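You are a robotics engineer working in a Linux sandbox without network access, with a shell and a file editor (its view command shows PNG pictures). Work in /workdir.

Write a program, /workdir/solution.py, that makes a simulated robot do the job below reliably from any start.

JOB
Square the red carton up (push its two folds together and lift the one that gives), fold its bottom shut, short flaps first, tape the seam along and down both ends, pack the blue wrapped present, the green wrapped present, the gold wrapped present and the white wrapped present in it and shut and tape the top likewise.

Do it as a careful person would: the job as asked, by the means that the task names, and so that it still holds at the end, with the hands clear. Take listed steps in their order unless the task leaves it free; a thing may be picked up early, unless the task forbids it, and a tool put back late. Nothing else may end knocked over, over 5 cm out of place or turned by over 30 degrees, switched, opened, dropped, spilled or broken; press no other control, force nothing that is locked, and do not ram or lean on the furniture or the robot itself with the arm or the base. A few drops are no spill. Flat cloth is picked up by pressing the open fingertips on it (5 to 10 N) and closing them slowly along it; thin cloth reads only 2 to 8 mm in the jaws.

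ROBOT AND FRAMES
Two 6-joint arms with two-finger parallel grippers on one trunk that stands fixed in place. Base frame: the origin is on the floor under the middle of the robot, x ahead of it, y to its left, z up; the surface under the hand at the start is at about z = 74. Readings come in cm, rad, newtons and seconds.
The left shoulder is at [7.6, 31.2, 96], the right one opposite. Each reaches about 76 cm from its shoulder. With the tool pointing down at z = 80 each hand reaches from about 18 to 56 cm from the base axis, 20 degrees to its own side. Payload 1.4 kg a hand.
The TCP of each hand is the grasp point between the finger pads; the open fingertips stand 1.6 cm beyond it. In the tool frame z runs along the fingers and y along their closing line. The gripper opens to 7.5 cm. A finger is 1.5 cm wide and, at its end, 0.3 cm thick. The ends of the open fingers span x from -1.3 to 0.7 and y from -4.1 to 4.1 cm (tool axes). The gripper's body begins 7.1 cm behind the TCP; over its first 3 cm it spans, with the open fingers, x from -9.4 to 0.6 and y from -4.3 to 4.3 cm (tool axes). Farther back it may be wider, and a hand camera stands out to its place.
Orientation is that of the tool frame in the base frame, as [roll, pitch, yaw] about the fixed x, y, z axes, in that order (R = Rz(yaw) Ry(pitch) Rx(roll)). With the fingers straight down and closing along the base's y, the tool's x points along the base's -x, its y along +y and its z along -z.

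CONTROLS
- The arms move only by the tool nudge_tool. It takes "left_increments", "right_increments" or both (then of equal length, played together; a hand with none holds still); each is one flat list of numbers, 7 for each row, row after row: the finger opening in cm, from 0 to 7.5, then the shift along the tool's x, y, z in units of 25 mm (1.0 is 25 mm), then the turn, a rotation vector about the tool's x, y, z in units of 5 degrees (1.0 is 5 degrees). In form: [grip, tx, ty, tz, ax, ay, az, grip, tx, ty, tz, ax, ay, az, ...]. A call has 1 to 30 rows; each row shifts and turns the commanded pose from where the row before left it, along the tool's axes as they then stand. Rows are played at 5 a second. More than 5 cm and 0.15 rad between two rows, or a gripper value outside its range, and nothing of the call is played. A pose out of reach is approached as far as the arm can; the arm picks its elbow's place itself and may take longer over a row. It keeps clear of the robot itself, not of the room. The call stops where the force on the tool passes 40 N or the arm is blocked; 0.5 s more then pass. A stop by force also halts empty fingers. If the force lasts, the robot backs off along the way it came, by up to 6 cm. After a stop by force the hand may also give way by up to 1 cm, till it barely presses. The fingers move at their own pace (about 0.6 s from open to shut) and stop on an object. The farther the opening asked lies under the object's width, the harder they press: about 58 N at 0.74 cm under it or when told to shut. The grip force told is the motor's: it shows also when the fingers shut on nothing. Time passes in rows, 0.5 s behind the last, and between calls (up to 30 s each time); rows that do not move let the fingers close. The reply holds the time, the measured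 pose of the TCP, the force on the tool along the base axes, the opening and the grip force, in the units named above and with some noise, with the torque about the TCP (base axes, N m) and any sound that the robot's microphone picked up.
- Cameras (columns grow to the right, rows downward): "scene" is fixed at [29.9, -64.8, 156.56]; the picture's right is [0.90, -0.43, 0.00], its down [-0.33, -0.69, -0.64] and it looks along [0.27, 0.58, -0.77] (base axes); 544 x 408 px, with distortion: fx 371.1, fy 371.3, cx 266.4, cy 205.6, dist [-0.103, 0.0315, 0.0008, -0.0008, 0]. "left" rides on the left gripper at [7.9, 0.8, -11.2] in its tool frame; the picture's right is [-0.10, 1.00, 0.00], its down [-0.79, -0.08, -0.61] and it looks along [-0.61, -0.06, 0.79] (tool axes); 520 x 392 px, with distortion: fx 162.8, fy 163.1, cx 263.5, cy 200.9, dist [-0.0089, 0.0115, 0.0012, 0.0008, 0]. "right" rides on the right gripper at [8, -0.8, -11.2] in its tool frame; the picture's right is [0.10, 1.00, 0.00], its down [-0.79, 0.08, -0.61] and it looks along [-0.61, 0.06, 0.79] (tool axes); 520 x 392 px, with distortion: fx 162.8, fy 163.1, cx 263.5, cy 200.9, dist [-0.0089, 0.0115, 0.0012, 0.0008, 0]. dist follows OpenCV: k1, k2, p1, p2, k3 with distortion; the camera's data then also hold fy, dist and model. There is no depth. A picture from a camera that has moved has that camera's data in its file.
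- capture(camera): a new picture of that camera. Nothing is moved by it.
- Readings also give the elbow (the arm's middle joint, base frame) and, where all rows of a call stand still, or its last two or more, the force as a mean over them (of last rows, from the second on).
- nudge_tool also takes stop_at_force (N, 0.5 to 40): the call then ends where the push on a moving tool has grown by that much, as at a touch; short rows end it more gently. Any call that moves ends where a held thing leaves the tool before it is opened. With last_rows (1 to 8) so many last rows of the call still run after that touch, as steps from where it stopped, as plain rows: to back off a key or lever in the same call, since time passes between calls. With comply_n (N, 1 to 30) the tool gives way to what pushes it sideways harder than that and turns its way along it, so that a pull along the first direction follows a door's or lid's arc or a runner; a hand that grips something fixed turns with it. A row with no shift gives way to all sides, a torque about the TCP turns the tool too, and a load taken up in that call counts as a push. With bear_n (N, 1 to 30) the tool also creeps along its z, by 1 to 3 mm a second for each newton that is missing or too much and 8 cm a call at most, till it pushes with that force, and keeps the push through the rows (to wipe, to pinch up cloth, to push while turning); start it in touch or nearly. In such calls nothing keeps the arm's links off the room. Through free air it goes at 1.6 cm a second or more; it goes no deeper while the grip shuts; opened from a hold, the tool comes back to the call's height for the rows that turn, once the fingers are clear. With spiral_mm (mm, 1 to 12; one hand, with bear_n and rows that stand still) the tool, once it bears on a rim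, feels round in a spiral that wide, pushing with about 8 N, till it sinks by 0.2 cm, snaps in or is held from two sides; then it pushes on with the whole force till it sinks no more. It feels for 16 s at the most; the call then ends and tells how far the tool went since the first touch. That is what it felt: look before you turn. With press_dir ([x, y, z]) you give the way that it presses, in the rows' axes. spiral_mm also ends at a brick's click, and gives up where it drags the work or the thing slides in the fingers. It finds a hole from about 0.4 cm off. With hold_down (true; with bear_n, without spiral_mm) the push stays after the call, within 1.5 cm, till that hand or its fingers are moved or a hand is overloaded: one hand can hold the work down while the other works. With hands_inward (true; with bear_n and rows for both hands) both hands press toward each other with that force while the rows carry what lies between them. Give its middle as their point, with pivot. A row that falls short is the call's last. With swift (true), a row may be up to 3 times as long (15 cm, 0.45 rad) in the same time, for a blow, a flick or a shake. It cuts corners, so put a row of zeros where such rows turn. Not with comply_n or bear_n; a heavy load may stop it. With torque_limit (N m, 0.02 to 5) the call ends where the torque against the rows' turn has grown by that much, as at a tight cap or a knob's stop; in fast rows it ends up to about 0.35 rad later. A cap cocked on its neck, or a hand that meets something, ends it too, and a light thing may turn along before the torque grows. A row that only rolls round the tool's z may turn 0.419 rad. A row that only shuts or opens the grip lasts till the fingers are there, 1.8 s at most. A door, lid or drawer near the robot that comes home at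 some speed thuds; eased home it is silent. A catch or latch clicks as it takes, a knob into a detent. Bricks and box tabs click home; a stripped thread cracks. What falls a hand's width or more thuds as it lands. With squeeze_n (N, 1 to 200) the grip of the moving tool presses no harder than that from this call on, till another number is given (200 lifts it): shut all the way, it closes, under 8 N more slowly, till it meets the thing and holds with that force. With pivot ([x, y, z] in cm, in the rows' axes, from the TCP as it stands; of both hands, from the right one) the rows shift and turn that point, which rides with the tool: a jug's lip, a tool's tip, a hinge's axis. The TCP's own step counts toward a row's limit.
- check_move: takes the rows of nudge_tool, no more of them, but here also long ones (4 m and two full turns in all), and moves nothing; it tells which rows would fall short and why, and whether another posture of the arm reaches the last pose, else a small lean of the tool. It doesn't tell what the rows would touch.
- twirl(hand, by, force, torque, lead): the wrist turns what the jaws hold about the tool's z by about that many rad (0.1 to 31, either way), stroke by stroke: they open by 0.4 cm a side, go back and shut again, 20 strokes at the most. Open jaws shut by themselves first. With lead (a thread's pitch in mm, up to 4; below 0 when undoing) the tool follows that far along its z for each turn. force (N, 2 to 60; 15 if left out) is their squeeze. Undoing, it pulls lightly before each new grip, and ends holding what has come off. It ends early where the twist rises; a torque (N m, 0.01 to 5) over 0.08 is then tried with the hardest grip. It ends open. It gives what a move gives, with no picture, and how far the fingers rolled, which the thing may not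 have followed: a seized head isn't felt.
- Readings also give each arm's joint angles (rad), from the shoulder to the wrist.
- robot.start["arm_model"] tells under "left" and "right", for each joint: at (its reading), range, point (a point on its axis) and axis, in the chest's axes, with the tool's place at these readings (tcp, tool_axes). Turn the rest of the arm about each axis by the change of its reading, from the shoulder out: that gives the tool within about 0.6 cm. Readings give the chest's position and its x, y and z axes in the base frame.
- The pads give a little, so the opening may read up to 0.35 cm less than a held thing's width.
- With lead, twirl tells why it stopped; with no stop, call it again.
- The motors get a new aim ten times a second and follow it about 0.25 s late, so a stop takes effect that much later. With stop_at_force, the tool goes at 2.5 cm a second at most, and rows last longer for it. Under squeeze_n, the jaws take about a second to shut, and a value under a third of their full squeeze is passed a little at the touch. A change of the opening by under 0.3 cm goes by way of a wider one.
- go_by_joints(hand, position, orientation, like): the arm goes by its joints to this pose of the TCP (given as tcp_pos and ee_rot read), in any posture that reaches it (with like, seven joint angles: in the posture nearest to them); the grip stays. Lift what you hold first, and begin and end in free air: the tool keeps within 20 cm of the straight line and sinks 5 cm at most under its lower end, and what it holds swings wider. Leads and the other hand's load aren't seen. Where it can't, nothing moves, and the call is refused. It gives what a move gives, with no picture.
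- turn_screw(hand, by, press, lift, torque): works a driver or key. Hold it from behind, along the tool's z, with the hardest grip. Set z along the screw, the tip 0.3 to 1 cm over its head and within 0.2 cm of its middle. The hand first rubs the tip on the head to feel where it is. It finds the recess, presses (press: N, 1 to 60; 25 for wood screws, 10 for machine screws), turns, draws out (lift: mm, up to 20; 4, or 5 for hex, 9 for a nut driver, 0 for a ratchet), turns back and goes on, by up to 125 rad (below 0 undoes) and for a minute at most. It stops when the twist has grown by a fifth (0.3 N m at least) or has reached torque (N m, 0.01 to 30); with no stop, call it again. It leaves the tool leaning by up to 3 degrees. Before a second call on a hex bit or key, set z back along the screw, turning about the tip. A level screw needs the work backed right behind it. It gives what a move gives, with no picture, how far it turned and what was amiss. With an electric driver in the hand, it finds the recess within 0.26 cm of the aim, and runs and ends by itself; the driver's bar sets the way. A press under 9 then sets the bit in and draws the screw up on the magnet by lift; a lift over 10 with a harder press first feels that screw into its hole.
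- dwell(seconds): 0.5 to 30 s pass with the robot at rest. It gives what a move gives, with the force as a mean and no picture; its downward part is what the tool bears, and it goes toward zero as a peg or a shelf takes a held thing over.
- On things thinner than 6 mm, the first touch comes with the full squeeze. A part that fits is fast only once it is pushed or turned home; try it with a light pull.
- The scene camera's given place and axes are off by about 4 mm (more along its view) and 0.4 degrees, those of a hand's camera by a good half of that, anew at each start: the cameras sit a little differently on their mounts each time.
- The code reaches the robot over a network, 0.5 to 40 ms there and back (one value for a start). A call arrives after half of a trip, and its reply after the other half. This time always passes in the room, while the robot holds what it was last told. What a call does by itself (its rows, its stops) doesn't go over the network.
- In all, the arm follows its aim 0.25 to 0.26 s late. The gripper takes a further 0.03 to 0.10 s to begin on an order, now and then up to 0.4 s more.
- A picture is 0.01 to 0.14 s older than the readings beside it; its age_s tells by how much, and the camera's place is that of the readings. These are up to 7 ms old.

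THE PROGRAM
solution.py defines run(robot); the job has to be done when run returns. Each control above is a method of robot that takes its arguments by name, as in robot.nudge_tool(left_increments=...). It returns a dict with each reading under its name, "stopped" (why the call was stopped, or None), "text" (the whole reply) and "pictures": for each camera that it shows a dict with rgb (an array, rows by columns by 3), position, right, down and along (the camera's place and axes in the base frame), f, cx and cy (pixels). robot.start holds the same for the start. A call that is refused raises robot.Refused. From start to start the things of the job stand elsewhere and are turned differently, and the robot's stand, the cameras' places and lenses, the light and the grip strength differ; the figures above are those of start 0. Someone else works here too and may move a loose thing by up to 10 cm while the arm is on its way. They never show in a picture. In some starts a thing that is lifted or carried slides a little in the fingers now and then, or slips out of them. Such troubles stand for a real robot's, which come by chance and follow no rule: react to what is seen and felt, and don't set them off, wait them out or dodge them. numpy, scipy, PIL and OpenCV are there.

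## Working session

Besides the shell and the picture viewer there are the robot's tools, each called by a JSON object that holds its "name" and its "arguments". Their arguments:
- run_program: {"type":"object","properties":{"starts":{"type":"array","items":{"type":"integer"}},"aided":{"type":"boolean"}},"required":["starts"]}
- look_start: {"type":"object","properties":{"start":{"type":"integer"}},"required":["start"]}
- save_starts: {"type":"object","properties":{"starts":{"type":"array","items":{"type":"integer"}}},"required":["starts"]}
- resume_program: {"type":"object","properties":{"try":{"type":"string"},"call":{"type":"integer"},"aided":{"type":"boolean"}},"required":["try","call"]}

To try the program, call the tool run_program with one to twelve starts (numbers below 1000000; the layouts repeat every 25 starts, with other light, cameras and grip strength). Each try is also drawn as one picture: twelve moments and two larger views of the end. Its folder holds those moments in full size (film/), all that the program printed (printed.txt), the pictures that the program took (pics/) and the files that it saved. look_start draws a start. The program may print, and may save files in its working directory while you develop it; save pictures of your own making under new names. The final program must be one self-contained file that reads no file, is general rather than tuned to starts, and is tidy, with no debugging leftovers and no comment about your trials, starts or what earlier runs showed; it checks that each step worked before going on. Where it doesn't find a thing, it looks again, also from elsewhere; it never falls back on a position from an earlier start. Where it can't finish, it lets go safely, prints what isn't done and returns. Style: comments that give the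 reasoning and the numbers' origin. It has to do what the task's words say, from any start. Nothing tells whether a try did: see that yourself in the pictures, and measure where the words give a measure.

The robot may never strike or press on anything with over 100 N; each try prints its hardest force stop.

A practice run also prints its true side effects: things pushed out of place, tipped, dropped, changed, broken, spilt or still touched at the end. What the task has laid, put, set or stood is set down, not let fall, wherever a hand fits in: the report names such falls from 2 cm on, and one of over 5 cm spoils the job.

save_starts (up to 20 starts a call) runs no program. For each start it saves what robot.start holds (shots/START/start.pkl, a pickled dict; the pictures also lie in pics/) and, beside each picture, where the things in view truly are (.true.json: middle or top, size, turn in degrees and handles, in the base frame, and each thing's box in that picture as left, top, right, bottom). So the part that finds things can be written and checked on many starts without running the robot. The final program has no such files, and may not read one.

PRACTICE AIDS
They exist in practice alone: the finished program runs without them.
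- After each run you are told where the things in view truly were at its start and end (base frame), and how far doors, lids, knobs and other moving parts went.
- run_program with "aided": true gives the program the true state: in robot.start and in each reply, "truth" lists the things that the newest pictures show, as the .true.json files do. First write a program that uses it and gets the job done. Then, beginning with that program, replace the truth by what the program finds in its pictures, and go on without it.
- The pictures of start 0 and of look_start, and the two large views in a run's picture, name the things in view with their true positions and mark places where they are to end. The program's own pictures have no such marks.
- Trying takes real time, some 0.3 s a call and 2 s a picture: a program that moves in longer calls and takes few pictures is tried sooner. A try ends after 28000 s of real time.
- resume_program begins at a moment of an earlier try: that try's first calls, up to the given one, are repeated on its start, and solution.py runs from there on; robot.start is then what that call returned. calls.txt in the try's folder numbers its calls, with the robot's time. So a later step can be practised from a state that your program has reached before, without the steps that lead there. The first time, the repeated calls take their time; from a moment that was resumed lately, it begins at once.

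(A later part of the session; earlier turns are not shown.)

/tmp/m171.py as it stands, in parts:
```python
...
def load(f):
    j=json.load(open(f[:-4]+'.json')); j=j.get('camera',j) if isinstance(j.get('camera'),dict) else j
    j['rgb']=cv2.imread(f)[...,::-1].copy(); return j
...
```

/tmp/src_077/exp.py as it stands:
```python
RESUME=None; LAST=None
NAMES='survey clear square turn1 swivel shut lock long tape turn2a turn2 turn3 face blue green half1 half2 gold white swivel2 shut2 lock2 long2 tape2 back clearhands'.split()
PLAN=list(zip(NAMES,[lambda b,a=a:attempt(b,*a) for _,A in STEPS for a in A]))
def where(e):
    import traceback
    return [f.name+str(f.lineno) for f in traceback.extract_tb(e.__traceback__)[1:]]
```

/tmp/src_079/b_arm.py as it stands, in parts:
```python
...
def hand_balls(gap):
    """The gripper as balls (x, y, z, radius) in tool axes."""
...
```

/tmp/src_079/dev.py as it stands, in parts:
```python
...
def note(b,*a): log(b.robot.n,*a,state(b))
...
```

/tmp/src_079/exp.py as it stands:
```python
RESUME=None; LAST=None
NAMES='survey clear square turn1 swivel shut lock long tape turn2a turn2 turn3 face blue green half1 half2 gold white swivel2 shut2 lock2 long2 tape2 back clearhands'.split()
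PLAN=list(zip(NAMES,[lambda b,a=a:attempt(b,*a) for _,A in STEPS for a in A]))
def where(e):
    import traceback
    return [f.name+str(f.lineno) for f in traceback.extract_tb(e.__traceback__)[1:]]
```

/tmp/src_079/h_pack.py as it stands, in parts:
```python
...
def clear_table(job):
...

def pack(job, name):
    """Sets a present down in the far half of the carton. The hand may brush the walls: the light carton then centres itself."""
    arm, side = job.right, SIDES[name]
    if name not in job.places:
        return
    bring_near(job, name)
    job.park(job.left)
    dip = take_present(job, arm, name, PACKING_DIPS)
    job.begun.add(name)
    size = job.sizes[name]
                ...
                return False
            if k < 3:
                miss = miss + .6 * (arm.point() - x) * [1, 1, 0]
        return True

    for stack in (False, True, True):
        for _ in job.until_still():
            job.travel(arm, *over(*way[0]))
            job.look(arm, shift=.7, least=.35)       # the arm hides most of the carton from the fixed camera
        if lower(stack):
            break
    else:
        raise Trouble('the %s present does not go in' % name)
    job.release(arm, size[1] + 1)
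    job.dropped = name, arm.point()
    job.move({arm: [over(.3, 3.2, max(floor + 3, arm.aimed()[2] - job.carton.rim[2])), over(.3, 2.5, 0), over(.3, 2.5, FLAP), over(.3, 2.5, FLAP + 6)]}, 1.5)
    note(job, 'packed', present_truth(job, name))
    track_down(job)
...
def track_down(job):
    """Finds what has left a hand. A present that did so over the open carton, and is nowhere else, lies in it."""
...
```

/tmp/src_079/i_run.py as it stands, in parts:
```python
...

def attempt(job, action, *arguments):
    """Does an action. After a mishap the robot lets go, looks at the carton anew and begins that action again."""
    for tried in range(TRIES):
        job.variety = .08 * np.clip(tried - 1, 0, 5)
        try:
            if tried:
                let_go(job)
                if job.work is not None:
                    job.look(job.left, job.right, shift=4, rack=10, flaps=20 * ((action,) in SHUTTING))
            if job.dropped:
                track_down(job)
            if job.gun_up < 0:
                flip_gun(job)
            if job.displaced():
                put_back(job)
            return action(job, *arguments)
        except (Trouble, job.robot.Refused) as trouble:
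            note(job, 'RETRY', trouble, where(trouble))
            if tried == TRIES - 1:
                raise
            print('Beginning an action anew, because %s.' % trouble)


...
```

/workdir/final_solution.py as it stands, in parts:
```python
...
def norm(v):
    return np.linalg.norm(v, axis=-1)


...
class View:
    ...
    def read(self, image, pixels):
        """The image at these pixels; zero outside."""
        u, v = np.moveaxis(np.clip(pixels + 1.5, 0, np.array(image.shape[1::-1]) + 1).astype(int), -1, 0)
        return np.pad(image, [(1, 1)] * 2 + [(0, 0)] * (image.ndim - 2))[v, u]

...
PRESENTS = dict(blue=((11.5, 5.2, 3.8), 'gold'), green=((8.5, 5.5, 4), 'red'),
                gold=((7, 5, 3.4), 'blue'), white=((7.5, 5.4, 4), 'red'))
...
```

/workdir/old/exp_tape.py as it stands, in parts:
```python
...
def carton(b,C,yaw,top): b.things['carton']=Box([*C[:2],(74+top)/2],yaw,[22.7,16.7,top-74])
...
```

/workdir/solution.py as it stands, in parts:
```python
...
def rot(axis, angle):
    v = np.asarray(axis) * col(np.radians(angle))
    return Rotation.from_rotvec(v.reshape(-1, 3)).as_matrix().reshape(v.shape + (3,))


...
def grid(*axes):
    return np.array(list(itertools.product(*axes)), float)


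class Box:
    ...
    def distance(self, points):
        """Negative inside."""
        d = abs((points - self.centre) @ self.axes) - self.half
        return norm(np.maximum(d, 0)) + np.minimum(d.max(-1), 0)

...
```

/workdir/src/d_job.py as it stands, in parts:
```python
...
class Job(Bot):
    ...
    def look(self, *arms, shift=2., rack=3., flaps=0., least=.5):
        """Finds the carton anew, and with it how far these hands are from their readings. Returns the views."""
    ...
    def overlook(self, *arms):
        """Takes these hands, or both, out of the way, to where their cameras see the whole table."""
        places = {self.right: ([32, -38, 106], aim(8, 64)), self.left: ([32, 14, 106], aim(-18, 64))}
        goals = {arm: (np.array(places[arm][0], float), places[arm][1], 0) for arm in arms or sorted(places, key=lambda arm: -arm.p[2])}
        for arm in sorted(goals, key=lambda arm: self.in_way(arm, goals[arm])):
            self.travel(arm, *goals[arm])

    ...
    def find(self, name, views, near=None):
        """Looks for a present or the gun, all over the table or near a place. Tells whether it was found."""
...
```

View /workdir/view/b.jpg

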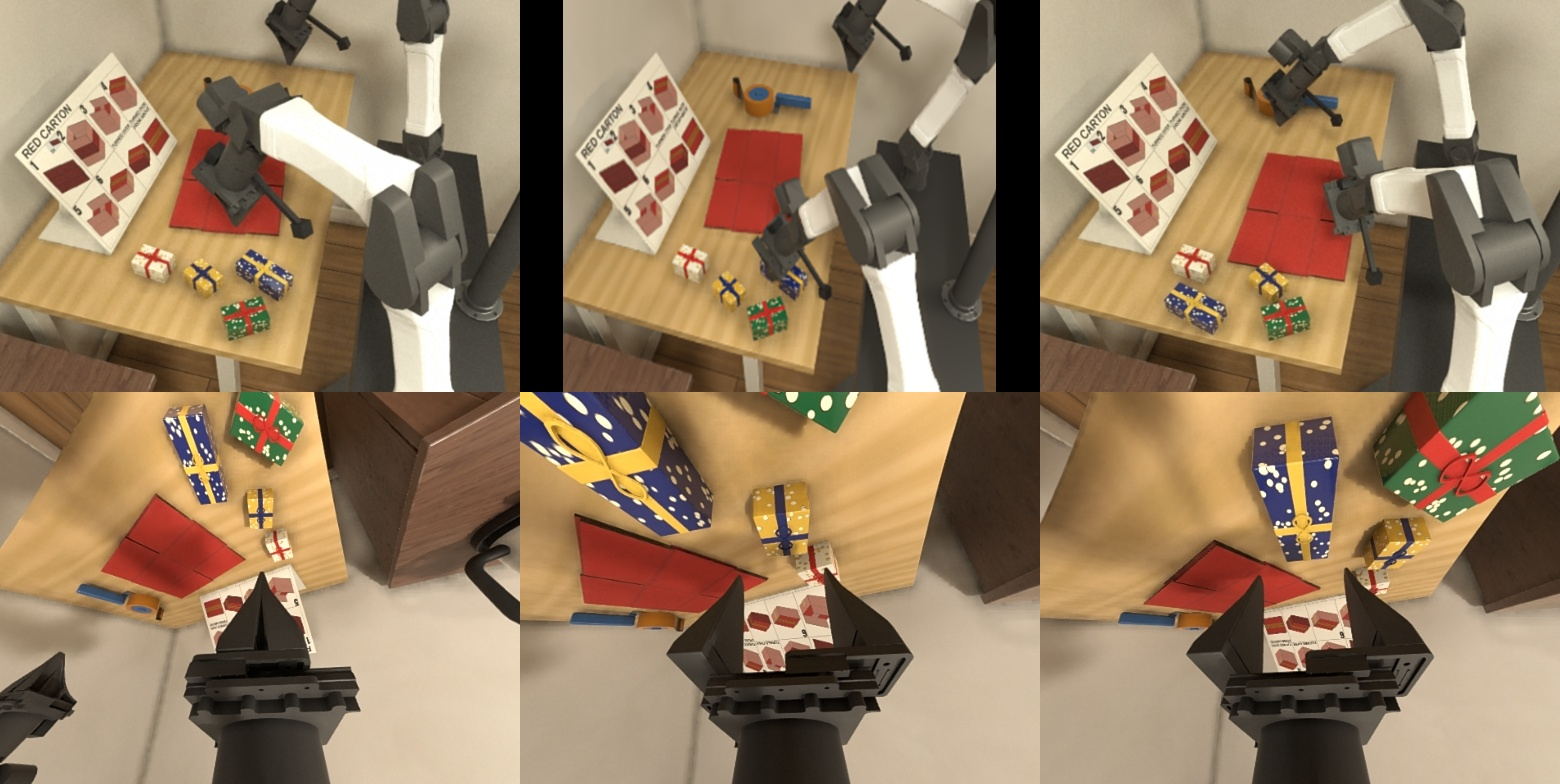

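```bash
cd /workdir; python3 - <<'E'
import re
def sub(f,a,b):
    s=open(f).read(); assert s.count(a)==1,(f,a,s.count(a)); open(f,'w').write(s.replace(a,b))
sub('src/h_pack.py','''            job.look(arm, shift=.7, least=.35)       # the arm hides most of the carton from the fixed camera
''','''            look_past_arm(job)
''')
sub('src/h_pack.py','''def pack(job, name):
''','''def look_past_arm(job):
    """Finds the carton under the right hand. The arm hides most of it from the fixed camera, so the left one may have to help."""
    try:
        job.look(job.right, shift=.7, least=.35)
    except Trouble:
        job.overlook(job.left)
        job.look(job.left, job.right, shift=.7, least=.35)


def pack(job, name):
''')
sub('src/i_run.py','''def attempt(job, action, *arguments):
''','''def take_stock(job):
    """Looks at the presents on the left anew: one that was moved unseen may be what hinders the hands."""
    view, moved = job.view(job.left), False
    for name in PRESENTS:
        before = job.places.get(name)
        if name in job.things and before[1] > job.work[1] and job.find(name, [view], before):
            moved |= norm(job.places[name][:2] - before[:2]) > 1.5
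    if moved and job.carton.rack < 20:
        clear_table(job)


def attempt(job, action, *arguments):
''')
sub('src/i_run.py','''            if job.dropped:
                track_down(job)
''','''            if job.dropped:
                track_down(job)
            elif tried > 1 and job.work is not None:
                take_stock(job)
''')
E
sed -n 1,75p src/d_job.py; sed -n 80,120p src/dev.py; grep -n "things\[" src/*.py | grep -v dev.py | cut -c1-160
```

```text
# ---------------------------------------------------------------- what is known of the table

class Errors:
    """How far the cameras, and with them the hands, are off their readings: a Kalman filter over all looks.

    For each arm: the joints' zeros, their play, the camera's shift on its mount and the shift of the arm's base.
    For the fixed camera: its shift and turn, and what a single picture errs. Play and the like are new at each look.
    """
    HAND = np.r_[1, 1, 1, 2.5, 2.5, 2.5, .2, .2, .2, .5, .5, .5, [.25] * 3, [.3] * 3]
    DOUBT = np.r_[HAND, HAND, [.4] * 6, [.15] * 6]
    FIRST = dict(left=0, right=18, scene=36)

    def __init__(self):
        self.mean, self.covariance = np.zeros(len(self.DOUBT)), np.diag(self.DOUBT ** 2)

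    def begin(self, view):
        """Sets a new picture's error as far as it is known."""
        first, own = self.FIRST[view.arm.name if view.arm else 'scene'], [np.eye(6)] * 2
        if view.arm:
            p, R, points, axes = forward(view.arm.side, inverse(view.arm.side, *view.arm.reading())[0])
            own = [np.vstack([np.radians(np.cross(axes, p - points)).T, axes.T])] * 2 + [np.eye(6, 3) @ R, np.eye(6, 3)]
        view.depends = np.zeros((6, len(self.mean)))
        view.depends[:, first:first + sum(part.shape[1] for part in own)] = np.hstack(own)
        new = np.arange(6, 12) + first
        self.mean[new] = self.covariance[new] = self.covariance[:, new] = 0
        self.covariance[new, new] = self.DOUBT[new] ** 2
        view.error = view.depends @ self.mean

    def of(self, views):
        depends = np.vstack([view.depends for view in views])
        return depends @ self.mean, depends @ self.covariance @ depends.T

    def learn(self, views, errors, arms):
        """Takes on what a fit has found."""
        mean, covariance = self.of(views)
        gain = self.covariance @ np.vstack([view.depends for view in views]).T @ np.linalg.inv(covariance)
        self.mean = self.mean + gain @ (errors[0] - mean)
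        self.covariance = self.covariance - gain @ (covariance - errors[1]) @ gain.T
        for view in views:
            view.error = view.depends @ self.mean
        for arm in arms:
            own = self.mean[self.FIRST[arm.name]:]
            arm.correct(np.radians(own[:6] + own[6:12]), own[15:18])


class Job(Bot):
    """The robot and what its pictures have shown of the things."""

    def __init__(self, robot):
        super().__init__(robot)
        self.carton, self.errors = None, Errors()
        self.guesses = []                 # how else the carton may stand, since it was last seen
        self.places = {}                  # x, y and yaw of the presents, the gun and the leaflet
        self.sizes = {}                   # length, width and height of the presents as they lie
        self.tumbled = set()              # those that have fallen or been pushed, and may lie any way up
        self.gun_up = 1                   # see gun_marks
        self.dropped = None               # what has slipped from a hand and is not yet found, and where it did
        self.front = self.side = None     # x of the table's front edge and y of its left one
        self.work = None                  # x, y and yaw of the carton while it is folded, taped and packed
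        self.wanted = None                # where the carton was last put, and has to stay
        self.begun = set()                # the presents that were lifted for packing
        self.strip = False                # whether a whole strip of tape was laid and is not yet looked at
        self.home = None                  # where the gun belongs

    def spot(self, pose, height=0):
        return X * col(pose[0]) + Y * col(pose[1]) + Z * (self.table + height)

    def expect(self, carton):
        self.carton, self.things['carton'] = carton, [carton.bounds()]

    def cover(self, name, pose):
        """The boxes that cover a thing at this pose."""
        foot, axes = self.spot(pose), rot(Z, pose[2])
        tap.marks[name]=(tap.n,plain(freeze(b)),{k:v for k,v in b.state.items() if k!='pictures'}); log('==',name,tap.n,'t%.0f'%b.state['time_s'])
    except (Trouble,robot.Refused) as e:
        log('TROUBLE',e); shot(b,'scene')
        if os.getcwd()=='/tmp/dry': raise
    finally: b.robot.dump()
def gun_truth(b): return ' '.join('T %s/%.0f t%s'%(f1(t['handles'][0]),t['yaw'],t['tilt']) for t in truth(b,'blue tape gun'))
def present_truth(b,n): return ' '.join('T %s/%.0f t%s'%(f1(t['centre']),t['yaw'],t['tilt']) for t in truth(b,'wrapped present') if t['size'][0]==PRESENTS[n][0][0])
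def roller_truth(b):
    T=truth(b,'blue tape gun'); C=true_centre(b)
    if not T or C is None: return ''
    F=rot(Z,b.carton.yaw); return 'T h%.1f c%.1f C %s'%(((T[0]['handles'][0]-C)@F)[1],((T[0]['centre']-C)@F)[1],f1((C-b.carton.centre)@F))
src/d_job.py:71:        self.carton, self.things['carton'] = carton, [carton.bounds()]
src/d_job.py:87:        self.places[name], self.things[name] = np.array(pose), self.cover(name, pose)
src/d_job.py:204:        del self.things[name]
src/d_job.py:252:            for box in self.things['carton'] + self.things['leaflet'] + ([] if gun else self.things.get('gun', [])):
src/d_job.py:339:    del job.things['unseen']
src/d_job.py:345:    job.things['room'] = [Box([job.front + 50, side + 29, job.table], np.eye(3), [60, 40, 18]),
src/f_shut.py:45:        job.things['carton'] = [board for k, board in enumerate(job.carton.boards()) if k not in self.touched()]
src/f_shut.py:155:        first, job.things['carton'] = job.carton.upper[LEFT], [job.carton.boards()[4 + RIGHT]]
src/f_shut.py:158:        job.things['carton'] = job.carton.boards()
src/g_tape.py:202:    job.things['lane'] = [Box(carton.at(-10, 0, 18), rot(Z, carton.yaw), [52, 2 * GUN_HALF, 32])]
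src/g_tape.py:205:    del job.things['lane']
src/h_pack.py:247:        if room > 1 and not free(job.things['carton']) and free(standing_at(job, pose)):
src/h_pack.py:268:        if free([]) and not free(job.things[other]) and free(job.cover(other, free_place(job, arm, other, dip))):
src/i_run.py:15:    spare = job.things['leaflet'][0].distance(job.spot(job.work, 6)) - 20
```

```bash
cd /workdir; cp src/exp.py /tmp/exp_keep.py; cat > /tmp/exp_t.py <<'E'
RESUME=None; LAST='square'
PLAN=[('survey',lambda b:attempt(b,survey)),('stale',lambda b:b.note('gold',b.places['gold']+[5,2.5,0])),('square',lambda b:attempt(b,square))]
def where(e):
    import traceback
    return [f.name+str(f.lineno) for f in traceback.extract_tb(e.__traceback__)[1:]]
E
cat src/[a-z]_*.py src/dev.py /tmp/exp_t.py > solution.py; grep -n "robot.start\|self.table" src/b_arm.py
```

```text
188:        self.robot, self.state = robot, robot.start
190:        self.table = 74.
246:        free = centres[..., 2] - self.table
```

{"name": "resume_program", "arguments": {"try": "079_start195", "call": 65, "aided": true}}

```text
start 195: the program ran to its end; ended at 365 s after 175 calls; force stops 0; side effects: none; picture: runs/080_start195/film.png
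truly, at the start (base frame, cm): red carton middle [50.0, -25.4, 74.2], turned -82.0 degrees; wrapped present middle [36.3, -3.8, 75.9], turned -25.0 degrees; red carton inside top [45.6, -26.0, 82.3], turned -82.0 degrees; wrapped present middle [37.4, 7.4, 76.0], turned 32.0 degrees; wrapped present middle [48.6, 0.0, 75.7], turned 151.0 degrees; wrapped present middle [60.1, -0.9, 76.0], turned -8.0 degrees; red carton left bottom flap middle [40.9, -23.6, 74.8], turned to 0.0 degrees (shut 90.0, open 0.0); red carton front bottom flap middle [41.0, -26.6, 74.2], turned to 0.0 degrees (shut 90.0, open 0.0); red carton left wall middle [49.6, -22.4, 74.8], turned to 2.0 degrees (shut 90.0, open 0.0); red carton back bottom flap middle [43.1, -42.4, 75.1], turned to 0.0 degrees (shut 90.0, open 0.0); kettle switch middle [63.8, 41.3, 85.8], turned to 0.0 degrees (shut 0.0, open 14.0); red carton back wall middle [52.2, -41.2, 75.1], turned to 178.0 degrees (shut 90.0, open 0.0); red carton left top flap middle [58.3, -21.2, 74.8], turned to 0.0 degrees (shut 90.0, open 0.0); red carton front top flap middle [59.1, -24.1, 74.2], turned to 0.0 degrees (shut 90.0, open 0.0); mug middle [60.5, 65.0, 86.7], turned -150.0 degrees; red carton back top flap middle [61.2, -40.0, 75.1], turned to 0.0 degrees (shut 90.0, open 0.0)
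truly, at the end (base frame, cm): red carton middle [47.1, -14.5, 74.2], turned -102.0 degrees; wrapped present middle [55.6, 9.5, 75.9], turned -15.0 degrees; wrapped present middle [37.1, 7.9, 76.0], turned 37.0 degrees; wrapped present middle [43.8, 4.3, 75.7], turned 171.0 degrees; wrapped present middle [60.6, 0.5, 76.0], turned -13.0 degrees; red carton right bottom flap middle [36.4, -23.3, 82.3], turned to 0.1 degrees (shut 90.0, open 0.0); red carton right wall middle [45.0, -25.1, 82.4], turned to 93.0 degrees (shut 90.0, open 0.0); red carton left bottom flap middle [40.9, -1.4, 82.3], turned to 0.3 degrees (shut 90.0, open 0.0); red carton back bottom flap middle [38.4, -11.8, 90.5], turned to 0.2 degrees (shut 90.0, open 0.0); red carton back wall middle [47.3, -13.7, 90.5], turned to 87.0 degrees (shut 90.0, open 0.0); red carton right top flap middle [53.5, -26.8, 82.3], turned to -0.1 degrees (shut 90.0, open 0.0); red carton left wall middle [49.5, -3.1, 82.3], turned to 93.0 degrees (shut 90.0, open 0.0); red carton back top flap middle [56.3, -15.5, 90.5], turned to 0.4 degrees (shut 90.0, open 0.0); red carton left top flap middle [58.1, -4.9, 82.3], turned to 0.2 degrees (shut 90.0, open 0.0); red carton front bottom flap middle [38.2, -12.7, 74.2], turned to 0.1 degrees (shut 90.0, open 0.0)
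truly, parts that move: red carton left bottom flap turns from 90 (shut) to 0 (open) degrees: 0 at the start, 0 to 0.5 on the way, 0.3 at the end; red carton front bottom flap turns from 90 (shut) to 0 (open) degrees: 0 at the start, -0.1 to 0.2 on the way, 0.1 at the end; red carton left wall turns from 90 (shut) to 0 (open) degrees: 2 at the start, 2 to 135 on the way, 93 at the end; red carton back bottom flap turns from 90 (shut) to 0 (open) degrees: 0 at the start, 0 to 0.2 on the way, 0.2 at the end; kettle switch turns from 0 (shut) to 14 (open) degrees: 0 at the start, 0 to 0 on the way, 0 at the end; red carton back wall turns from 90 (shut) to 0 (open) degrees: 178 at the start, 45 to 178 on the way, 87 at the end; red carton left top flap turns from 90 (shut) to 0 (open) degrees: 0 at the start, 0 to 0.2 on the way, 0.2 at the end; red carton front top flap turns from 90 (shut) to 0 (open) degrees: 0 at the start, 0 to 0.2 on the way, 0.2 at the end
Beginning an action anew, because the fingers slipped off the fold.
Beginning an action anew, because the fingers slipped off the fold.
Beginning an action anew, because the fingers slipped off the fold.
Beginning an action anew, because the fingers slipped off the fold.
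```

```bash
cd /workdir; cut -c1-170 runs/080_start195/log.txt
```

```text
== survey 0 t97
5 see 41.3,-20.9,74.6/-92 r2 f0,0,0,0 q0.85 l 0.2,-0.5,0.9,-2.5,-1.7,-0.4 r -0.3,-0.2,-0.2,-0.0,0.6,-0.8 T -/- r2  
   pick hover right 1.00 [66.]
8 see 41.3,-20.9,74.6/-92 r2 f0,0,0,0 q0.72 r -0.3,-0.0,-0.1,0.2,0.6,-0.9 T 41.5,-20.9,74.7/- r2  
   find gun 45.7,-66.4,1.8 0.98
   find gun 45.6,-66.6,1.4 0.99
   pick hover left 1.00 [66.]
11 see 41.3,-20.9,74.6/-92 r2 f0,0,0,0 q0.86 l 0.2,-0.5,0.6,-2.5,-1.3,-0.2 T 41.5,-20.9,74.7/-92 r2  
   find blue 55.5,9.6,165.2 0.78
   find blue 55.7,9.7,164.7 0.90
   find green 37.7,7.7,32.0 0.69
   find green 37.7,7.7,30.9 0.59
   find gold 43.4,1.4,166.8 0.53
   find gold 43.5,1.4,167.2 0.70
   find white 59.9,-0.7,-8.1 0.61
   find white 60.0,-0.7,-7.8 0.83
== stale 11 t104
== square 11 t104
19 see 40.3,-22.4,74.6/-92 r2 f0,0,0,0 q0.84 l 0.0,-0.6,0.7,-2.5,-0.9,-0.6 r -0.2,-0.0,-0.1,0.1,0.2,-1.0 T 40.3,-22.2,74.7/-91 r2  
   pick raise_fold left 0.91 [-2.    0.15]
   pick raise_fold right 0.91 [-2.    0.15]
24 see 40.4,-22.3,74.6/-92 r2 f0,0,0,0 q0.85 l 0.1,-0.2,0.6,-2.0,-2.2,-0.8 r -0.2,-0.2,-0.4,-0.5,0.7,-0.2 T 40.3,-22.2,74.7/-91 r2  
29 RETRY the fingers slipped off the fold ['square1381', 'raise_fold1279'] T 40.4,-19.6,74.7/-96 r2 
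37 see 40.4,-19.5,74.6/-96 r1 f0,0,0,0 q0.84 l 0.2,-0.5,0.4,-2.8,-2.1,-0.5 r -0.1,-0.2,-0.2,-0.2,0.5,-1.0 T -/- r2  
45 see 40.8,-22.7,74.6/-90 r1 f0,0,0,0 q0.86 l -0.2,-0.5,0.6,-2.9,-1.0,-0.7 r -0.1,-0.1,-0.2,0.2,0.0,-1.1 T 40.7,-22.6,74.7/-90 r2  
   pick raise_fold left 0.91 [-2.    0.15]
   pick raise_fold right 0.91 [-2.    0.15]
50 see 40.7,-22.7,74.6/-90 r1 f0,0,0,0 q0.85 l -0.0,-0.1,0.5,-2.0,-2.4,-0.7 r -0.2,-0.2,-0.5,-0.5,0.8,-0.2 T 40.7,-22.6,74.7/-90 r2  
   pick raise_fold left 0.91 [-2.    0.15]
   pick raise_fold right 0.91 [-2.    0.15]
55 see 40.7,-22.6,74.6/-91 r1 f0,0,0,0 q0.85 l -0.0,-0.1,0.4,-2.1,-2.5,-0.7 r -0.2,-0.2,-0.5,-0.3,0.9,-0.2 T 40.7,-22.6,74.7/-90 r2  
60 RETRY the fingers slipped off the fold ['square1381', 'raise_fold1279'] T 40.8,-19.4,74.7/-95 r2 
68 see 40.8,-19.3,74.6/-95 r1 f0,0,0,0 q0.84 l 0.2,-0.5,0.3,-2.8,-2.3,-0.4 r -0.0,-0.3,-0.3,-0.1,0.5,-1.0 T -/- r2  
   find blue 55.3,9.7,164.8 0.75
   find green 37.4,7.9,31.6 0.63
   find gold 43.3,2.4,-7.2 0.48
   find white 59.8,-0.5,-7.7 0.56
77 see 44.1,-22.7,74.6/-100 r1 f0,0,0,0 q0.87 l -0.2,-0.5,0.5,-2.7,-1.3,-0.8 r -0.1,-0.1,-0.3,0.2,-0.0,-1.0 T 44.0,-22.8,74.7/-100 r2  
   pick raise_fold left 0.89 [0.   0.15]
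   pick raise_fold right 0.91 [-2.    0.15]
82 see 44.1,-22.8,74.6/-100 r1 f0,0,0,0 q0.85 l 0.1,-0.1,0.2,-1.9,-2.7,-0.6 r -0.2,-0.2,-0.5,-0.3,0.9,-0.3 T 44.0,-22.8,74.7/-100 r2  
   pick raise_fold left 0.91 [0.   0.15]
   pick raise_fold right 0.91 [-2.    0.15]
87 see 44.1,-22.7,74.6/-101 r1 f0,0,0,0 q0.85 l 0.1,-0.1,0.1,-1.9,-2.7,-0.6 r -0.2,-0.2,-0.5,-0.3,0.8,-0.4 T 44.0,-22.8,74.7/-100 r2  
92 RETRY the fingers slipped off the fold ['square1381', 'raise_fold1279'] T 44.2,-17.9,76.0/-103 r2 
100 see 44.3,-18.0,74.5/-103 r1 f0,0,0,0 q0.86 l 0.2,-0.5,0.3,-2.9,-2.5,-0.5 r -0.0,-0.3,-0.3,-0.1,0.5,-1.1 T 44.2,-18.0,74.7/-103 r2  
   find blue 55.3,9.7,164.0 0.73
   find green 37.4,8.2,35.0 0.62
   find gold 44.2,4.6,-10.3 0.38
   find white 60.2,0.5,166.6 0.44
109 see 46.1,-22.6,74.5/-97 r1 f0,0,0,0 q0.89 l -0.2,-0.5,0.4,-2.8,-1.5,-0.7 r -0.1,-0.1,-0.4,0.3,0.0,-0.9 T 46.0,-22.5,74.7/-96 r2  
   pick raise_fold left 0.91 [0.   0.15]
   pick raise_fold right 0.91 [-2.    0.15]
114 see 46.1,-22.5,74.5/-97 r1 f0,0,0,0 q0.85 l 0.1,-0.1,0.1,-1.8,-2.8,-0.6 r -0.2,-0.1,-0.6,-0.3,0.9,-0.3 T 46.0,-22.5,74.7/-96 r2  
   pick raise_fold left 0.91 [0.   0.15]
   pick raise_fold right 0.91 [0.   0.15]
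119 see 46.1,-22.5,74.5/-97 r1 f0,0,0,0 q0.86 l 0.0,-0.1,0.1,-1.9,-2.8,-0.6 r -0.2,-0.1,-0.6,-0.2,0.9,-0.4 T 46.0,-22.5,74.7/-96 r2  
124 RETRY the fingers slipped off the fold ['square1381', 'raise_fold1279'] T 46.2,-18.6,74.7/-101 r2 
132 see 46.3,-18.5,74.5/-101 r1 f0,0,0,0 q0.88 l 0.3,-0.5,0.3,-2.8,-2.6,-0.5 r -0.0,-0.3,-0.3,-0.0,0.4,-1.0 T 46.2,-18.5,74.7/-101 r2  
   find blue 55.5,9.7,164.7 0.74
   find green 37.6,8.2,36.1 0.65
   find gold 44.4,4.5,-8.3 0.39
   find white 60.4,0.7,167.9 0.49
141 see 45.2,-23.1,74.5/-101 r1 f0,0,0,0 q0.88 l -0.2,-0.5,0.4,-2.8,-1.6,-0.8 r -0.1,-0.1,-0.3,0.3,-0.1,-1.0 T 45.0,-23.0,74.7/-101 r2  
   pick raise_fold left 0.91 [0.   0.15]
   pick raise_fold right 0.91 [-2.    0.15]
146 see 45.1,-23.1,74.5/-101 r1 f0,0,0,0 q0.84 l 0.0,-0.2,0.0,-1.9,-2.8,-0.5 r -0.2,-0.1,-0.6,-0.2,1.0,-0.5 T 45.0,-23.0,74.7/-101 r2  
   pick raise_fold left 0.91 [0.   0.15]
   pick raise_fold right 0.91 [0.   0.15]
151 see 45.1,-23.1,74.5/-102 r1 f0,0,0,0 q0.88 l 0.1,-0.1,-0.0,-2.0,-2.8,-0.5 r -0.2,-0.1,-0.6,-0.1,0.9,-0.4 T 45.0,-23.0,74.7/-101 r2  
157 lift 20 11 -2.5,-9.2,-2.2 0.9,10.0,1.0 1.0 T 45.3,-21.9,77.5/-102 r22 
158 lift 30 10 -2.3,-8.4,-2.2 1.3,8.6,-0.2 1.9 T 45.5,-21.1,78.9/-102 r34 
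159 lift 42 7 -1.8,-5.6,-2.2 0.4,4.6,0.7 3.1 T 45.6,-19.9,80.2/-103 r48 
160 lift 56 4 -0.9,-2.9,-2.3 -0.1,1.2,1.8 4.7 T 45.9,-18.6,81.3/-103 r60 
161 lift 70 3 -1.3,-1.2,-2.1 -0.3,0.1,1.7 7.0 T 46.2,-16.9,82.2/-103 r74 
168 see 48.2,-9.1,79.9/-103 r136 f0,0,0,0 q0.59 l 0.2,0.0,-0.1,-1.7,-3.1,-0.4 T 48.0,-9.2,80.0/- r135  7s
175 see 47.4,-14.0,82.3/-102 r94 f0,0,0,0 q0.76 l 0.2,-0.5,0.3,-2.8,-2.6,-0.5 r -0.0,-0.3,-0.3,-0.0,0.3,-1.0 T 47.2,-14.1,82.3/-102 r93  
== end 175 t365
```

```bash
cd /workdir; python3 - <<'E'
import pickle,numpy as np
np.set_printoptions(precision=2,suppress=True,linewidth=200)
R={r['n']:r for r in pickle.load(open('runs/080_start195/rec.pkl','rb'))}
for a,b in ((25,29),(56,60),(88,92),(120,124),(152,157)):
    for n in range(a,b+1):
        r=R[n]; T={t['name']:t for t in r['truth']}
        lw=T.get('red carton left wall'); c=T.get('red carton')
        print(n,'L',np.array(r['left_tcp_pos']),np.array(r['left_wrist_force']),'R',np.array(r['right_tcp_pos']),np.array(r['right_wrist_force']),'C',c and np.array(c['centre']),c and c['yaw'])
    print()
E
sed -n '/^class Aim/,/^class Bot/p' src/b_arm.py; sed -n '/def move(self, aims/,/def clearance/p' src/b_arm.py
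```

```text
25 L [38.85 -0.48 77.06] [-1.   0.4  2.2] R [ 37.68 -43.83  77.58] [-0.3 -0.2  0.3] C [ 40.5 -14.2  74.2] -91.0
26 L [39.01 -1.15 76.57] [ 1.2 -0.2  6.9] R [ 37.63 -43.91  75.99] [-0.3  0.3  2.9] C [ 40.5 -14.2  74.2] -91.0
27 L [38.69 -2.17 76.45] [-2.3  1.2  0. ] R [ 37.86 -42.96  76.06] [ 1.2 -4.   0.9] C [ 40.5 -14.2  74.2] -91.0
28 L [38.38 -3.98 77.22] [-0.6  0.6  1.1] R [ 37.22 -39.89  76.78] [-1.1 -1.2  0.3] C [ 40.9 -12.1  74.2] -94.0
29 L [38.39 -3.98 77.23] [-0.9 -0.4  0.1] R [ 36.45 -36.81  80.22] [ 1.8 -2.7 -0.9] C [ 41.2 -11.7  74.2] -96.0

56 L [38.54 -0.72 76.9 ] [-0.6 -0.5  1.9] R [ 38.82 -44.21  77.76] [ 0.8 -1.2  1.3] C [ 40.7 -14.6  74.2] -90.0
57 L [38.81 -1.14 76.29] [-0.9 -0.7  7.7] R [ 38.84 -44.3   75.98] [-5.7  4.8  3.7] C [ 40.7 -14.6  74.2] -90.0
58 L [38.51 -2.18 76.29] [-4.6  3.2  2.3] R [ 39.14 -43.24  76.04] [-2.3  1.3  3.7] C [ 40.7 -14.6  74.2] -90.0
59 L [38.36 -4.07 77.14] [0.1 1.8 1. ] R [ 38.36 -40.2   76.69] [-2.1 -0.9  0. ] C [ 41.3 -12.3  74.2] -94.0
60 L [38.36 -4.07 77.13] [-0.6  0.5  0.6] R [ 37.54 -37.    80.13] [ 2.5 -1.4 -1.7] C [ 41.5 -11.4  74.2] -95.0

88 L [47.35 -1.28 77.39] [-2.2  0.7  1.6] R [ 40.12 -43.89  77.75] [-2.9  3.   2.2] C [ 45.4 -14.9  74.2] -100.0
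89 L [47.48 -1.49 76.87] [ 0.6 -0.1  6. ] R [ 40.05 -43.93  76.  ] [ 0.  -0.1  3.4] C [ 45.4 -14.9  74.2] -100.0
90 L [47.03 -2.53 76.77] [ 8.  -3.7 -1.2] R [ 40.33 -42.87  76.02] [-2.8  1.   1.8] C [ 45.4 -14.7  74.2] -100.0
91 L [45.67 -4.76 77.05] [ 8.9 -2.9 -1.6] R [ 40.06 -39.89  76.5 ] [ 0.4 -1.  -0.5] C [ 45.7 -11.9  74.2] -101.0
92 L [45.64 -4.77 77.  ] [ 1.5  0.5 -0.3] R [ 39.59 -37.12  79.55] [ 4.5 -7.3 -3.7] C [ 46.  -10.2  75. ] -103.0

120 L [48.27 -0.85 77.41] [-9.7  3.6  2.6] R [ 41.46 -43.52  77.65] [ 2.  -1.9  0.1] C [ 46.9 -14.6  74.2] -96.0
121 L [48.16 -0.77 76.07] [-5.1  0.8  3.6] R [ 41.5  -43.69  75.99] [-3.9  4.8  4.3] C [ 46.9 -14.6  74.2] -96.0
122 L [47.6  -1.98 75.92] [-0.8 -0.5 -0.5] R [ 41.7  -42.71  76.03] [-5.4  4.   2.6] C [ 46.9 -14.5  74.2] -97.0
123 L [46.58 -4.03 76.29] [-6.3  2.5  2.3] R [ 41.31 -39.58  76.43] [ 0.9 -1.7  0. ] C [ 47.7 -11.6  74.3] -100.0
124 L [46.58 -4.05 76.31] [-2.6  1.4  0.2] R [ 40.76 -36.38  79.69] [ 1.9 -1.8 -0.4] C [ 47.7 -10.8  74.2] -101.0

152 L [48.92 -1.66 77.63] [ 0.9 -0.5  2.1] R [ 39.04 -43.66  77.56] [0.1 0.3 0.8] C [ 46.5 -15.2  74.2] -101.0
153 L [48.47 -1.15 75.1 ] [ 0.7 -0.8  1.1] R [ 38.95 -43.89  75.99] [-4.1  4.7  4.7] C [ 46.5 -15.2  74.2] -101.0
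154 L [48.01 -2.23 75.01] [1.7 0.  0. ] R [ 39.29 -42.99  76.03] [-4.5  2.2  2. ] C [ 46.6 -15.2  74.2] -101.0
155 L [47.73 -2.63 75.01] [-1.4  7.   2.4] R [ 39.27 -42.2   76.03] [-1.3 -5.1  1.2] C [ 46.9 -14.7  74.2] -102.0
156 L [47.74 -2.61 75.01] [0.3 6.7 1.8] R [ 39.47 -42.06  78.01] [ 0.7 -8.4 -0.6] C [ 46.9 -14.7  74.7] -102.0
157 L [47.65 -2.67 75.06] [-6.7 11.8  2.9] R [ 39.68 -40.75  81.69] [ -1.8 -11.8   1.5] C [ 46.9 -14.6  74.2] -102.0

    def move(self, aims, step=3., **options):
        """Straight lines through the aims, with the hands in time; step is the way per row."""
        steps = {arm: [(arm.p, arm.R, arm.grip, arm.force)] for arm in aims}
        for leg in zip(*aims.values()):
            ends, count = [], 1
            for arm, goal in zip(aims, leg):
                p0, R0, grip0, force0 = steps[arm][-1]
                x0 = p0 + R0 @ arm.at
                x, R, grip, force = (old if new is None else new
                                     for old, new in zip((x0, R0, grip0, force0), Aim(*goal)))
                turn = rotvec(R0.T @ R)
                count = max(count, norm(x - x0) / step, norm(x - R @ arm.at - p0) / step,
                            norm(turn) / min(7, 3.5 * step), norm(force - force0) / (2.5 * step))
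                ends.append((arm, x0, x, R0, turn, grip, force0, force))
            for t in np.linspace(0, 1, int(np.ceil(count)) + 1)[1:]:
                for arm, x0, x, R0, turn, grip, force0, force in ends:
                    R = R0 @ rot(turn, t)
                    steps[arm].append((mix(x0, x, t) - R @ arm.at, R, grip, mix(force0, force, t)))
        return self.play({arm: own[1:] for arm, own in steps.items()}, **options)

    def boxes(self, ignore=()):
        return [box for name, boxes in self.things.items() if name not in ignore for box in boxes]

    def clearance(self, arm, q, gap, ignore=()):
```

```bash
cd /workdir; sed -n '/def balls/,/^class Bot/p' src/b_arm.py | head -40; grep -n "HAND\b\|HAND =" src/b_arm.py; sed -n '/def clearance/,/def apart/p' src/b_arm.py; grep -n "^PRESENTS" -A5 src/c_see.py; sed -n '/^class Box/,/^def /p' src/a_geom.py
```

```text
    def balls(self, q, gap):
        """Centres and radii of balls that cover the arm, the hand and what it holds."""
        p, R, points, axes = forward(self.side, q)
        hand = np.vstack([hand_balls(gap), self.held])
        shoulder, elbow, pitch, wrist = (points[..., i, :] for i in (1, 2, 3, 4))
        over = self.side * axes[..., 4, :]
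        crank = 4.5 * unit(np.cross(pitch - elbow, axes[..., 2, :]))
        links = [(wrist + 5.8 * over, 4), (pitch, 4.6), (elbow, 5.5), (mix(shoulder, elbow, .6), 4.5)]
        links += [(mix(elbow + crank, pitch, t), 4) for t in (.1, .33, .55, .78)]
        centres = np.concatenate([p[..., None, :] + hand[:, :3] @ np.swapaxes(R, -1, -2),
                                  np.stack([c for c, _ in links], -2)], -2)
        return centres, np.r_[hand[:, 3], [r for _, r in links]]

    def row(self, p, R, grip, force):
        """One row. The joints are springs, so the command leads the aim by what force and load bend them."""
        q, margin = self.angles(p, R)
        x = p + R @ self.at
        for _ in range(20):
            if q[3] > RANGE[3, 1]:        # high up the wrist cannot point as steeply, so the hand leans
                R = rot(az(self.bearing(p) + 90), -1.5) @ R
                p = x - R @ self.at
                q, margin = self.angles(p, R)
        if margin < -.15:
            raise Trouble('the %s hand cannot reach %s' % (self.name, p.round()))
        lead = (self.levers(q, self.at) @ force + self.weight_torque(q)) / STIFFNESS
        p1, R1 = forward(self.side, np.clip(q + lead, RANGE[:, 0] + .01, RANGE[:, 1] - .01))[:2]
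        p0, R0 = self.command
        shift, turn = R0.T @ (p1 - p0), rotvec(R0.T @ R1)
        allowed = 1 / max(1, norm(shift) / 4.9, norm(turn) / 8.5)
        shift, turn = shift * allowed, turn * allowed
        self.command = p0 + R0 @ shift, R0 @ rot(turn, 1)
        self.p, self.R, self.grip, self.force = p, R, grip, force
        return [float(v) for v in (grip, *shift / 2.5, *turn / 5)]

    def move(self, x=None, R=None, grip=None, force=O, step=3., **options):
        return self.bot.move({self: [Aim(x, R, grip, force)]}, step, **options)

    def carry(self, balls=(), load=(0, O)):
        """Notes what the hand holds, in tool axes: balls that cover it, and its weight with the place of that."""
        self.held, self.load = np.reshape(balls, (-1, 4)), load
    def clearance(self, arm, q, gap, ignore=()):
        """The least distance of the arm from the table, the things and the other arm."""
        centres, radii = arm.balls(q, gap)
        free = centres[..., 2] - self.table
        for box in self.boxes(ignore) + STAND:
            free = np.minimum(free, box.distance(centres))
        if 'arm' not in ignore:
            other = self.other(arm)
            for centre, radius in zip(*other.balls(other.joints(), other.grip)):
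                free = np.minimum(free, norm(centres - centre) - radius - .7)     # the controller's own margin
        return (free - radii).min(-1)

    def apart(self, left_poses, right_poses, gap):
252:PRESENTS = dict(blue=((11.5, 5.2, 3.8), 'gold'), green=((8.5, 5.5, 4), 'red'),
253-                gold=((7, 5, 3.4), 'blue'), white=((7.5, 5.4, 4), 'red'))
254-RIBBON = .9
255-LYING = np.eye(3), rot(X, 90), rot(Y, 90)     # flat, on a side, on an end
256-LEAFLET = np.array([19.3, 42, 26.5])     # it stands like a tent, with its ridge over the middle
257-# The gun from the middle of its handle: x towards the roller, y towards the roll, z across.
class Box:
    def __init__(self, centre, axes, size):
        self.centre, self.axes, self.half = np.array(centre, float), axes, np.array(size, float) / 2

    def distance(self, points):
        """Negative inside."""
        d = abs((points - self.centre) @ self.axes) - self.half
        return norm(np.maximum(d, 0)) + np.minimum(d.max(-1), 0)

    def corners(self):
        return self.centre + grid(*[(-1, 1)] * 3) * self.half @ self.axes.T
```

```bash
cd /workdir; sed -n '/^def hand_balls/,/^class /p' src/b_arm.py; sed -n '/def rate/,/def travel/p' src/b_arm.py | head -40; python3 - <<'E'
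import pickle,numpy as np
G={'__name__':'offline'}; exec(open('solution.py').read(),G); globals().update({k:v for k,v in G.items() if k!='__name__'})
from scipy.spatial.transform import Rotation as Ro
R={r['n']:r for r in pickle.load(open('runs/080_start195/rec.pkl','rb'))}
for n in (26,57,89,121,153):
    r=R[n]; p=np.array(r['left_tcp_pos']); M=Ro.from_euler('xyz',r['left_ee_rot']).as_matrix()
    hb=hand_balls(0); c=p+hb[:,:3]@M.T
    body=grid(np.linspace(-9.4,.6,11),np.linspace(-4.3,4.3,9),(-7.1,-8.6,-10.1)); bw=p+body@M.T
    print(n,'lowest body',bw[bw[:,2].argmin()],body[bw[:,2].argmin()], 'x axis',M[:,0])
    for t in r['truth']:
        if t['name']=='wrapped present':
            b=Box(t['centre'],rot(Z,t['yaw']),t['size']); d=b.distance(c)-hb[:,3]; db=b.distance(bw)
            print('   ',t['size'],np.array(t['centre']),'balls %.2f'%d.min(),hb[d.argmin()],'body %.2f'%db.min(),body[db.argmin()])
E
```

```text
def hand_balls(gap):
    """The gripper as balls (x, y, z, radius) in tool axes."""
    h = gap / 2
    finger = [(.1, h + .15, 1.1, .55), (-.3, h + .4, -.6, 1), (-.6, h + 1, -3.6, 1.3), (-4.2, h + 1, -2.9, 1.3),
              (-8, h + 1.1, -5.5, 1.4), (-1, 2.7, -8.4, 1.8), (-7.8, 2.7, -8.4, 1.8)]
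    body = [(-4.4, 0, -10, 3.6), (-4.4, 0, -13.5, 3.6), (-4.4, 0, -17, 4), (3.5, 0, -12, 1.2), (8.6, 0, -11.8, 2)]
    return np.array([(x, s * y, z, r) for x, y, z, r in finger for s in (1, -1)] + body)


class Arm:
    def rate(self, arm, poses, gap, ignore=(), room=2.):
        """Rates many ways at once: 1 where all poses keep 0.25 rad from the joints' limits and this room, 0 at none."""
        score = 1.
        for x, R, _, force in (Aim(*pose) for pose in poses):
            p, R = np.broadcast_arrays(col(x - R @ arm.at), R)
            score = np.minimum(score, arm.angles(p[..., 0], R)[1] / .25)
            alive = score > -.5
            q = inverse(arm.side, p[alive, :, 0], R[alive])[0]
            # An arm counts as blocked once a joint gives way by 10.5 degrees.
            give = np.degrees(abs(arm.levers(q, arm.at) @ force) / STIFFNESS).max(-1)
            score[alive] = np.minimum(score[alive], np.minimum(self.clearance(arm, q, gap, ignore) / room, (10.5 - give) / 2))
        return score

    def choose(self, arm, options, poses, gap, ignore=(), cost=0, room=2.):
        """The best of the options. poses(*option) lists points and axes; it is first called with all at once."""
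        score = self.rate(arm, poses(*options.T), gap, ignore, room)
        best = np.argmax(score - cost + self.variety * self.random.random(len(score)))
        if score[best] < -.3:
            raise Trouble('no room or reach for the %s hand' % arm.name)
        return options[best]
26 lowest body [38.01  6.69 79.18] [ 0.6  4.3 -7.1] x axis [-1.   -0.03 -0.07]
    [11.5, 5.2, 3.8] [55.6  9.5 75.9] balls 3.64 [-7.8  2.7 -8.4  1.8] body 2.94 [-9.4  4.3 -7.1]
    [8.5, 5.5, 4.0] [37.4  7.4 76. ] balls 1.52 [-1.   2.7 -8.4  1.8] body 1.18 [ 0.6  4.3 -7.1]
    [7.0, 5.0, 3.4] [43.3  1.1 75.7] balls -0.93 [-0.3  0.4 -0.6  1. ] body 3.10 [-1.4   3.22 -7.1 ]
    [7.5, 5.4, 4.0] [60.1 -0.9 76. ] balls 9.13 [-8.   1.1 -5.5  1.4] body 9.89 [-9.4   2.15 -7.1 ]
57 lowest body [37.55  6.63 79.  ] [ 0.6  4.3 -7.1] x axis [-1.   -0.06 -0.07]
    [11.5, 5.2, 3.8] [55.6  9.5 75.9] balls 3.69 [-7.8  2.7 -8.4  1.8] body 2.93 [-9.4  4.3 -7.1]
    [8.5, 5.5, 4.0] [37.4  7.4 76. ] balls 1.32 [-1.   2.7 -8.4  1.8] body 1.00 [ 0.6  4.3 -7.1]
    [7.0, 5.0, 3.4] [43.4  1.6 75.7] balls -0.52 [-4.2  1.  -2.9  1.3] body 2.90 [-1.4   3.22 -7.1 ]
    [7.5, 5.4, 4.0] [60.1 -0.9 76. ] balls 9.44 [-8.   1.1 -5.5  1.4] body 10.26 [-9.4   1.08 -7.1 ]
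89 lowest body [47.57  6.37 79.61] [ 0.6  4.3 -7.1] x axis [-0.99  0.11 -0.05]
    [11.5, 5.2, 3.8] [55.6  9.5 75.9] balls 2.78 [-7.8  2.7 -8.4  1.8] body 2.54 [-9.4  4.3 -7.1]
    [8.5, 5.5, 4.0] [37.4  7.4 76. ] balls 5.53 [  8.6   0.  -11.8   2. ] body 5.44 [ 0.6  4.3 -7.1]
    [7.0, 5.0, 3.4] [43.5  1.9 75.7] balls 0.06 [-0.3  0.4 -0.6  1. ] body 3.20 [ 0.6  4.3 -7.1]
    [7.5, 5.4, 4.0] [60.1 -0.9 76. ] balls 1.63 [-8.   1.1 -5.5  1.4] body 3.61 [-9.4   3.22 -7.1 ]
121 lowest body [47.83  7.01 79.  ] [ 0.6  4.3 -7.1] x axis [-1.    0.05 -0.04]
    [11.5, 5.2, 3.8] [55.6  9.5 75.9] balls 1.81 [-7.8  2.7 -8.4  1.8] body 1.54 [-6.4  4.3 -7.1]
    [8.5, 5.5, 4.0] [37.3  7.8 76. ] balls 5.00 [  8.6   0.  -11.8   2. ] body 5.66 [ 0.6  4.3 -7.1]
    [7.0, 5.0, 3.4] [44.2  4.1 75.7] balls 0.34 [-0.6  1.  -3.6  1.3] body 1.86 [ 0.6  4.3 -7.1]
    [7.5, 5.4, 4.0] [60.6  0.4 76. ] balls 0.97 [-8.   1.1 -5.5  1.4] body 2.76 [-9.4   3.22 -7.1 ]
153 lowest body [48.75  6.59 78.15] [ 0.6  4.3 -7.1] x axis [-0.99  0.13 -0.03]
    [11.5, 5.2, 3.8] [55.6  9.5 75.9] balls 1.13 [-7.8  2.7 -8.4  1.8] body 0.91 [-9.4  4.3 -7.1]
    [8.5, 5.5, 4.0] [37.3  7.8 76. ] balls 4.24 [  8.6   0.  -11.8   2. ] body 6.56 [ 0.6  4.3 -7.1]
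    [7.0, 5.0, 3.4] [44.2  4.1 75.7] balls 0.65 [-0.6  1.  -3.6  1.3] body 1.16 [ 0.6  4.3 -7.1]
    [7.5, 5.4, 4.0] [60.6  0.4 76. ] balls -0.29 [-8.   1.1 -5.5  1.4] body 1.31 [-8.4   3.22 -7.1 ]
```

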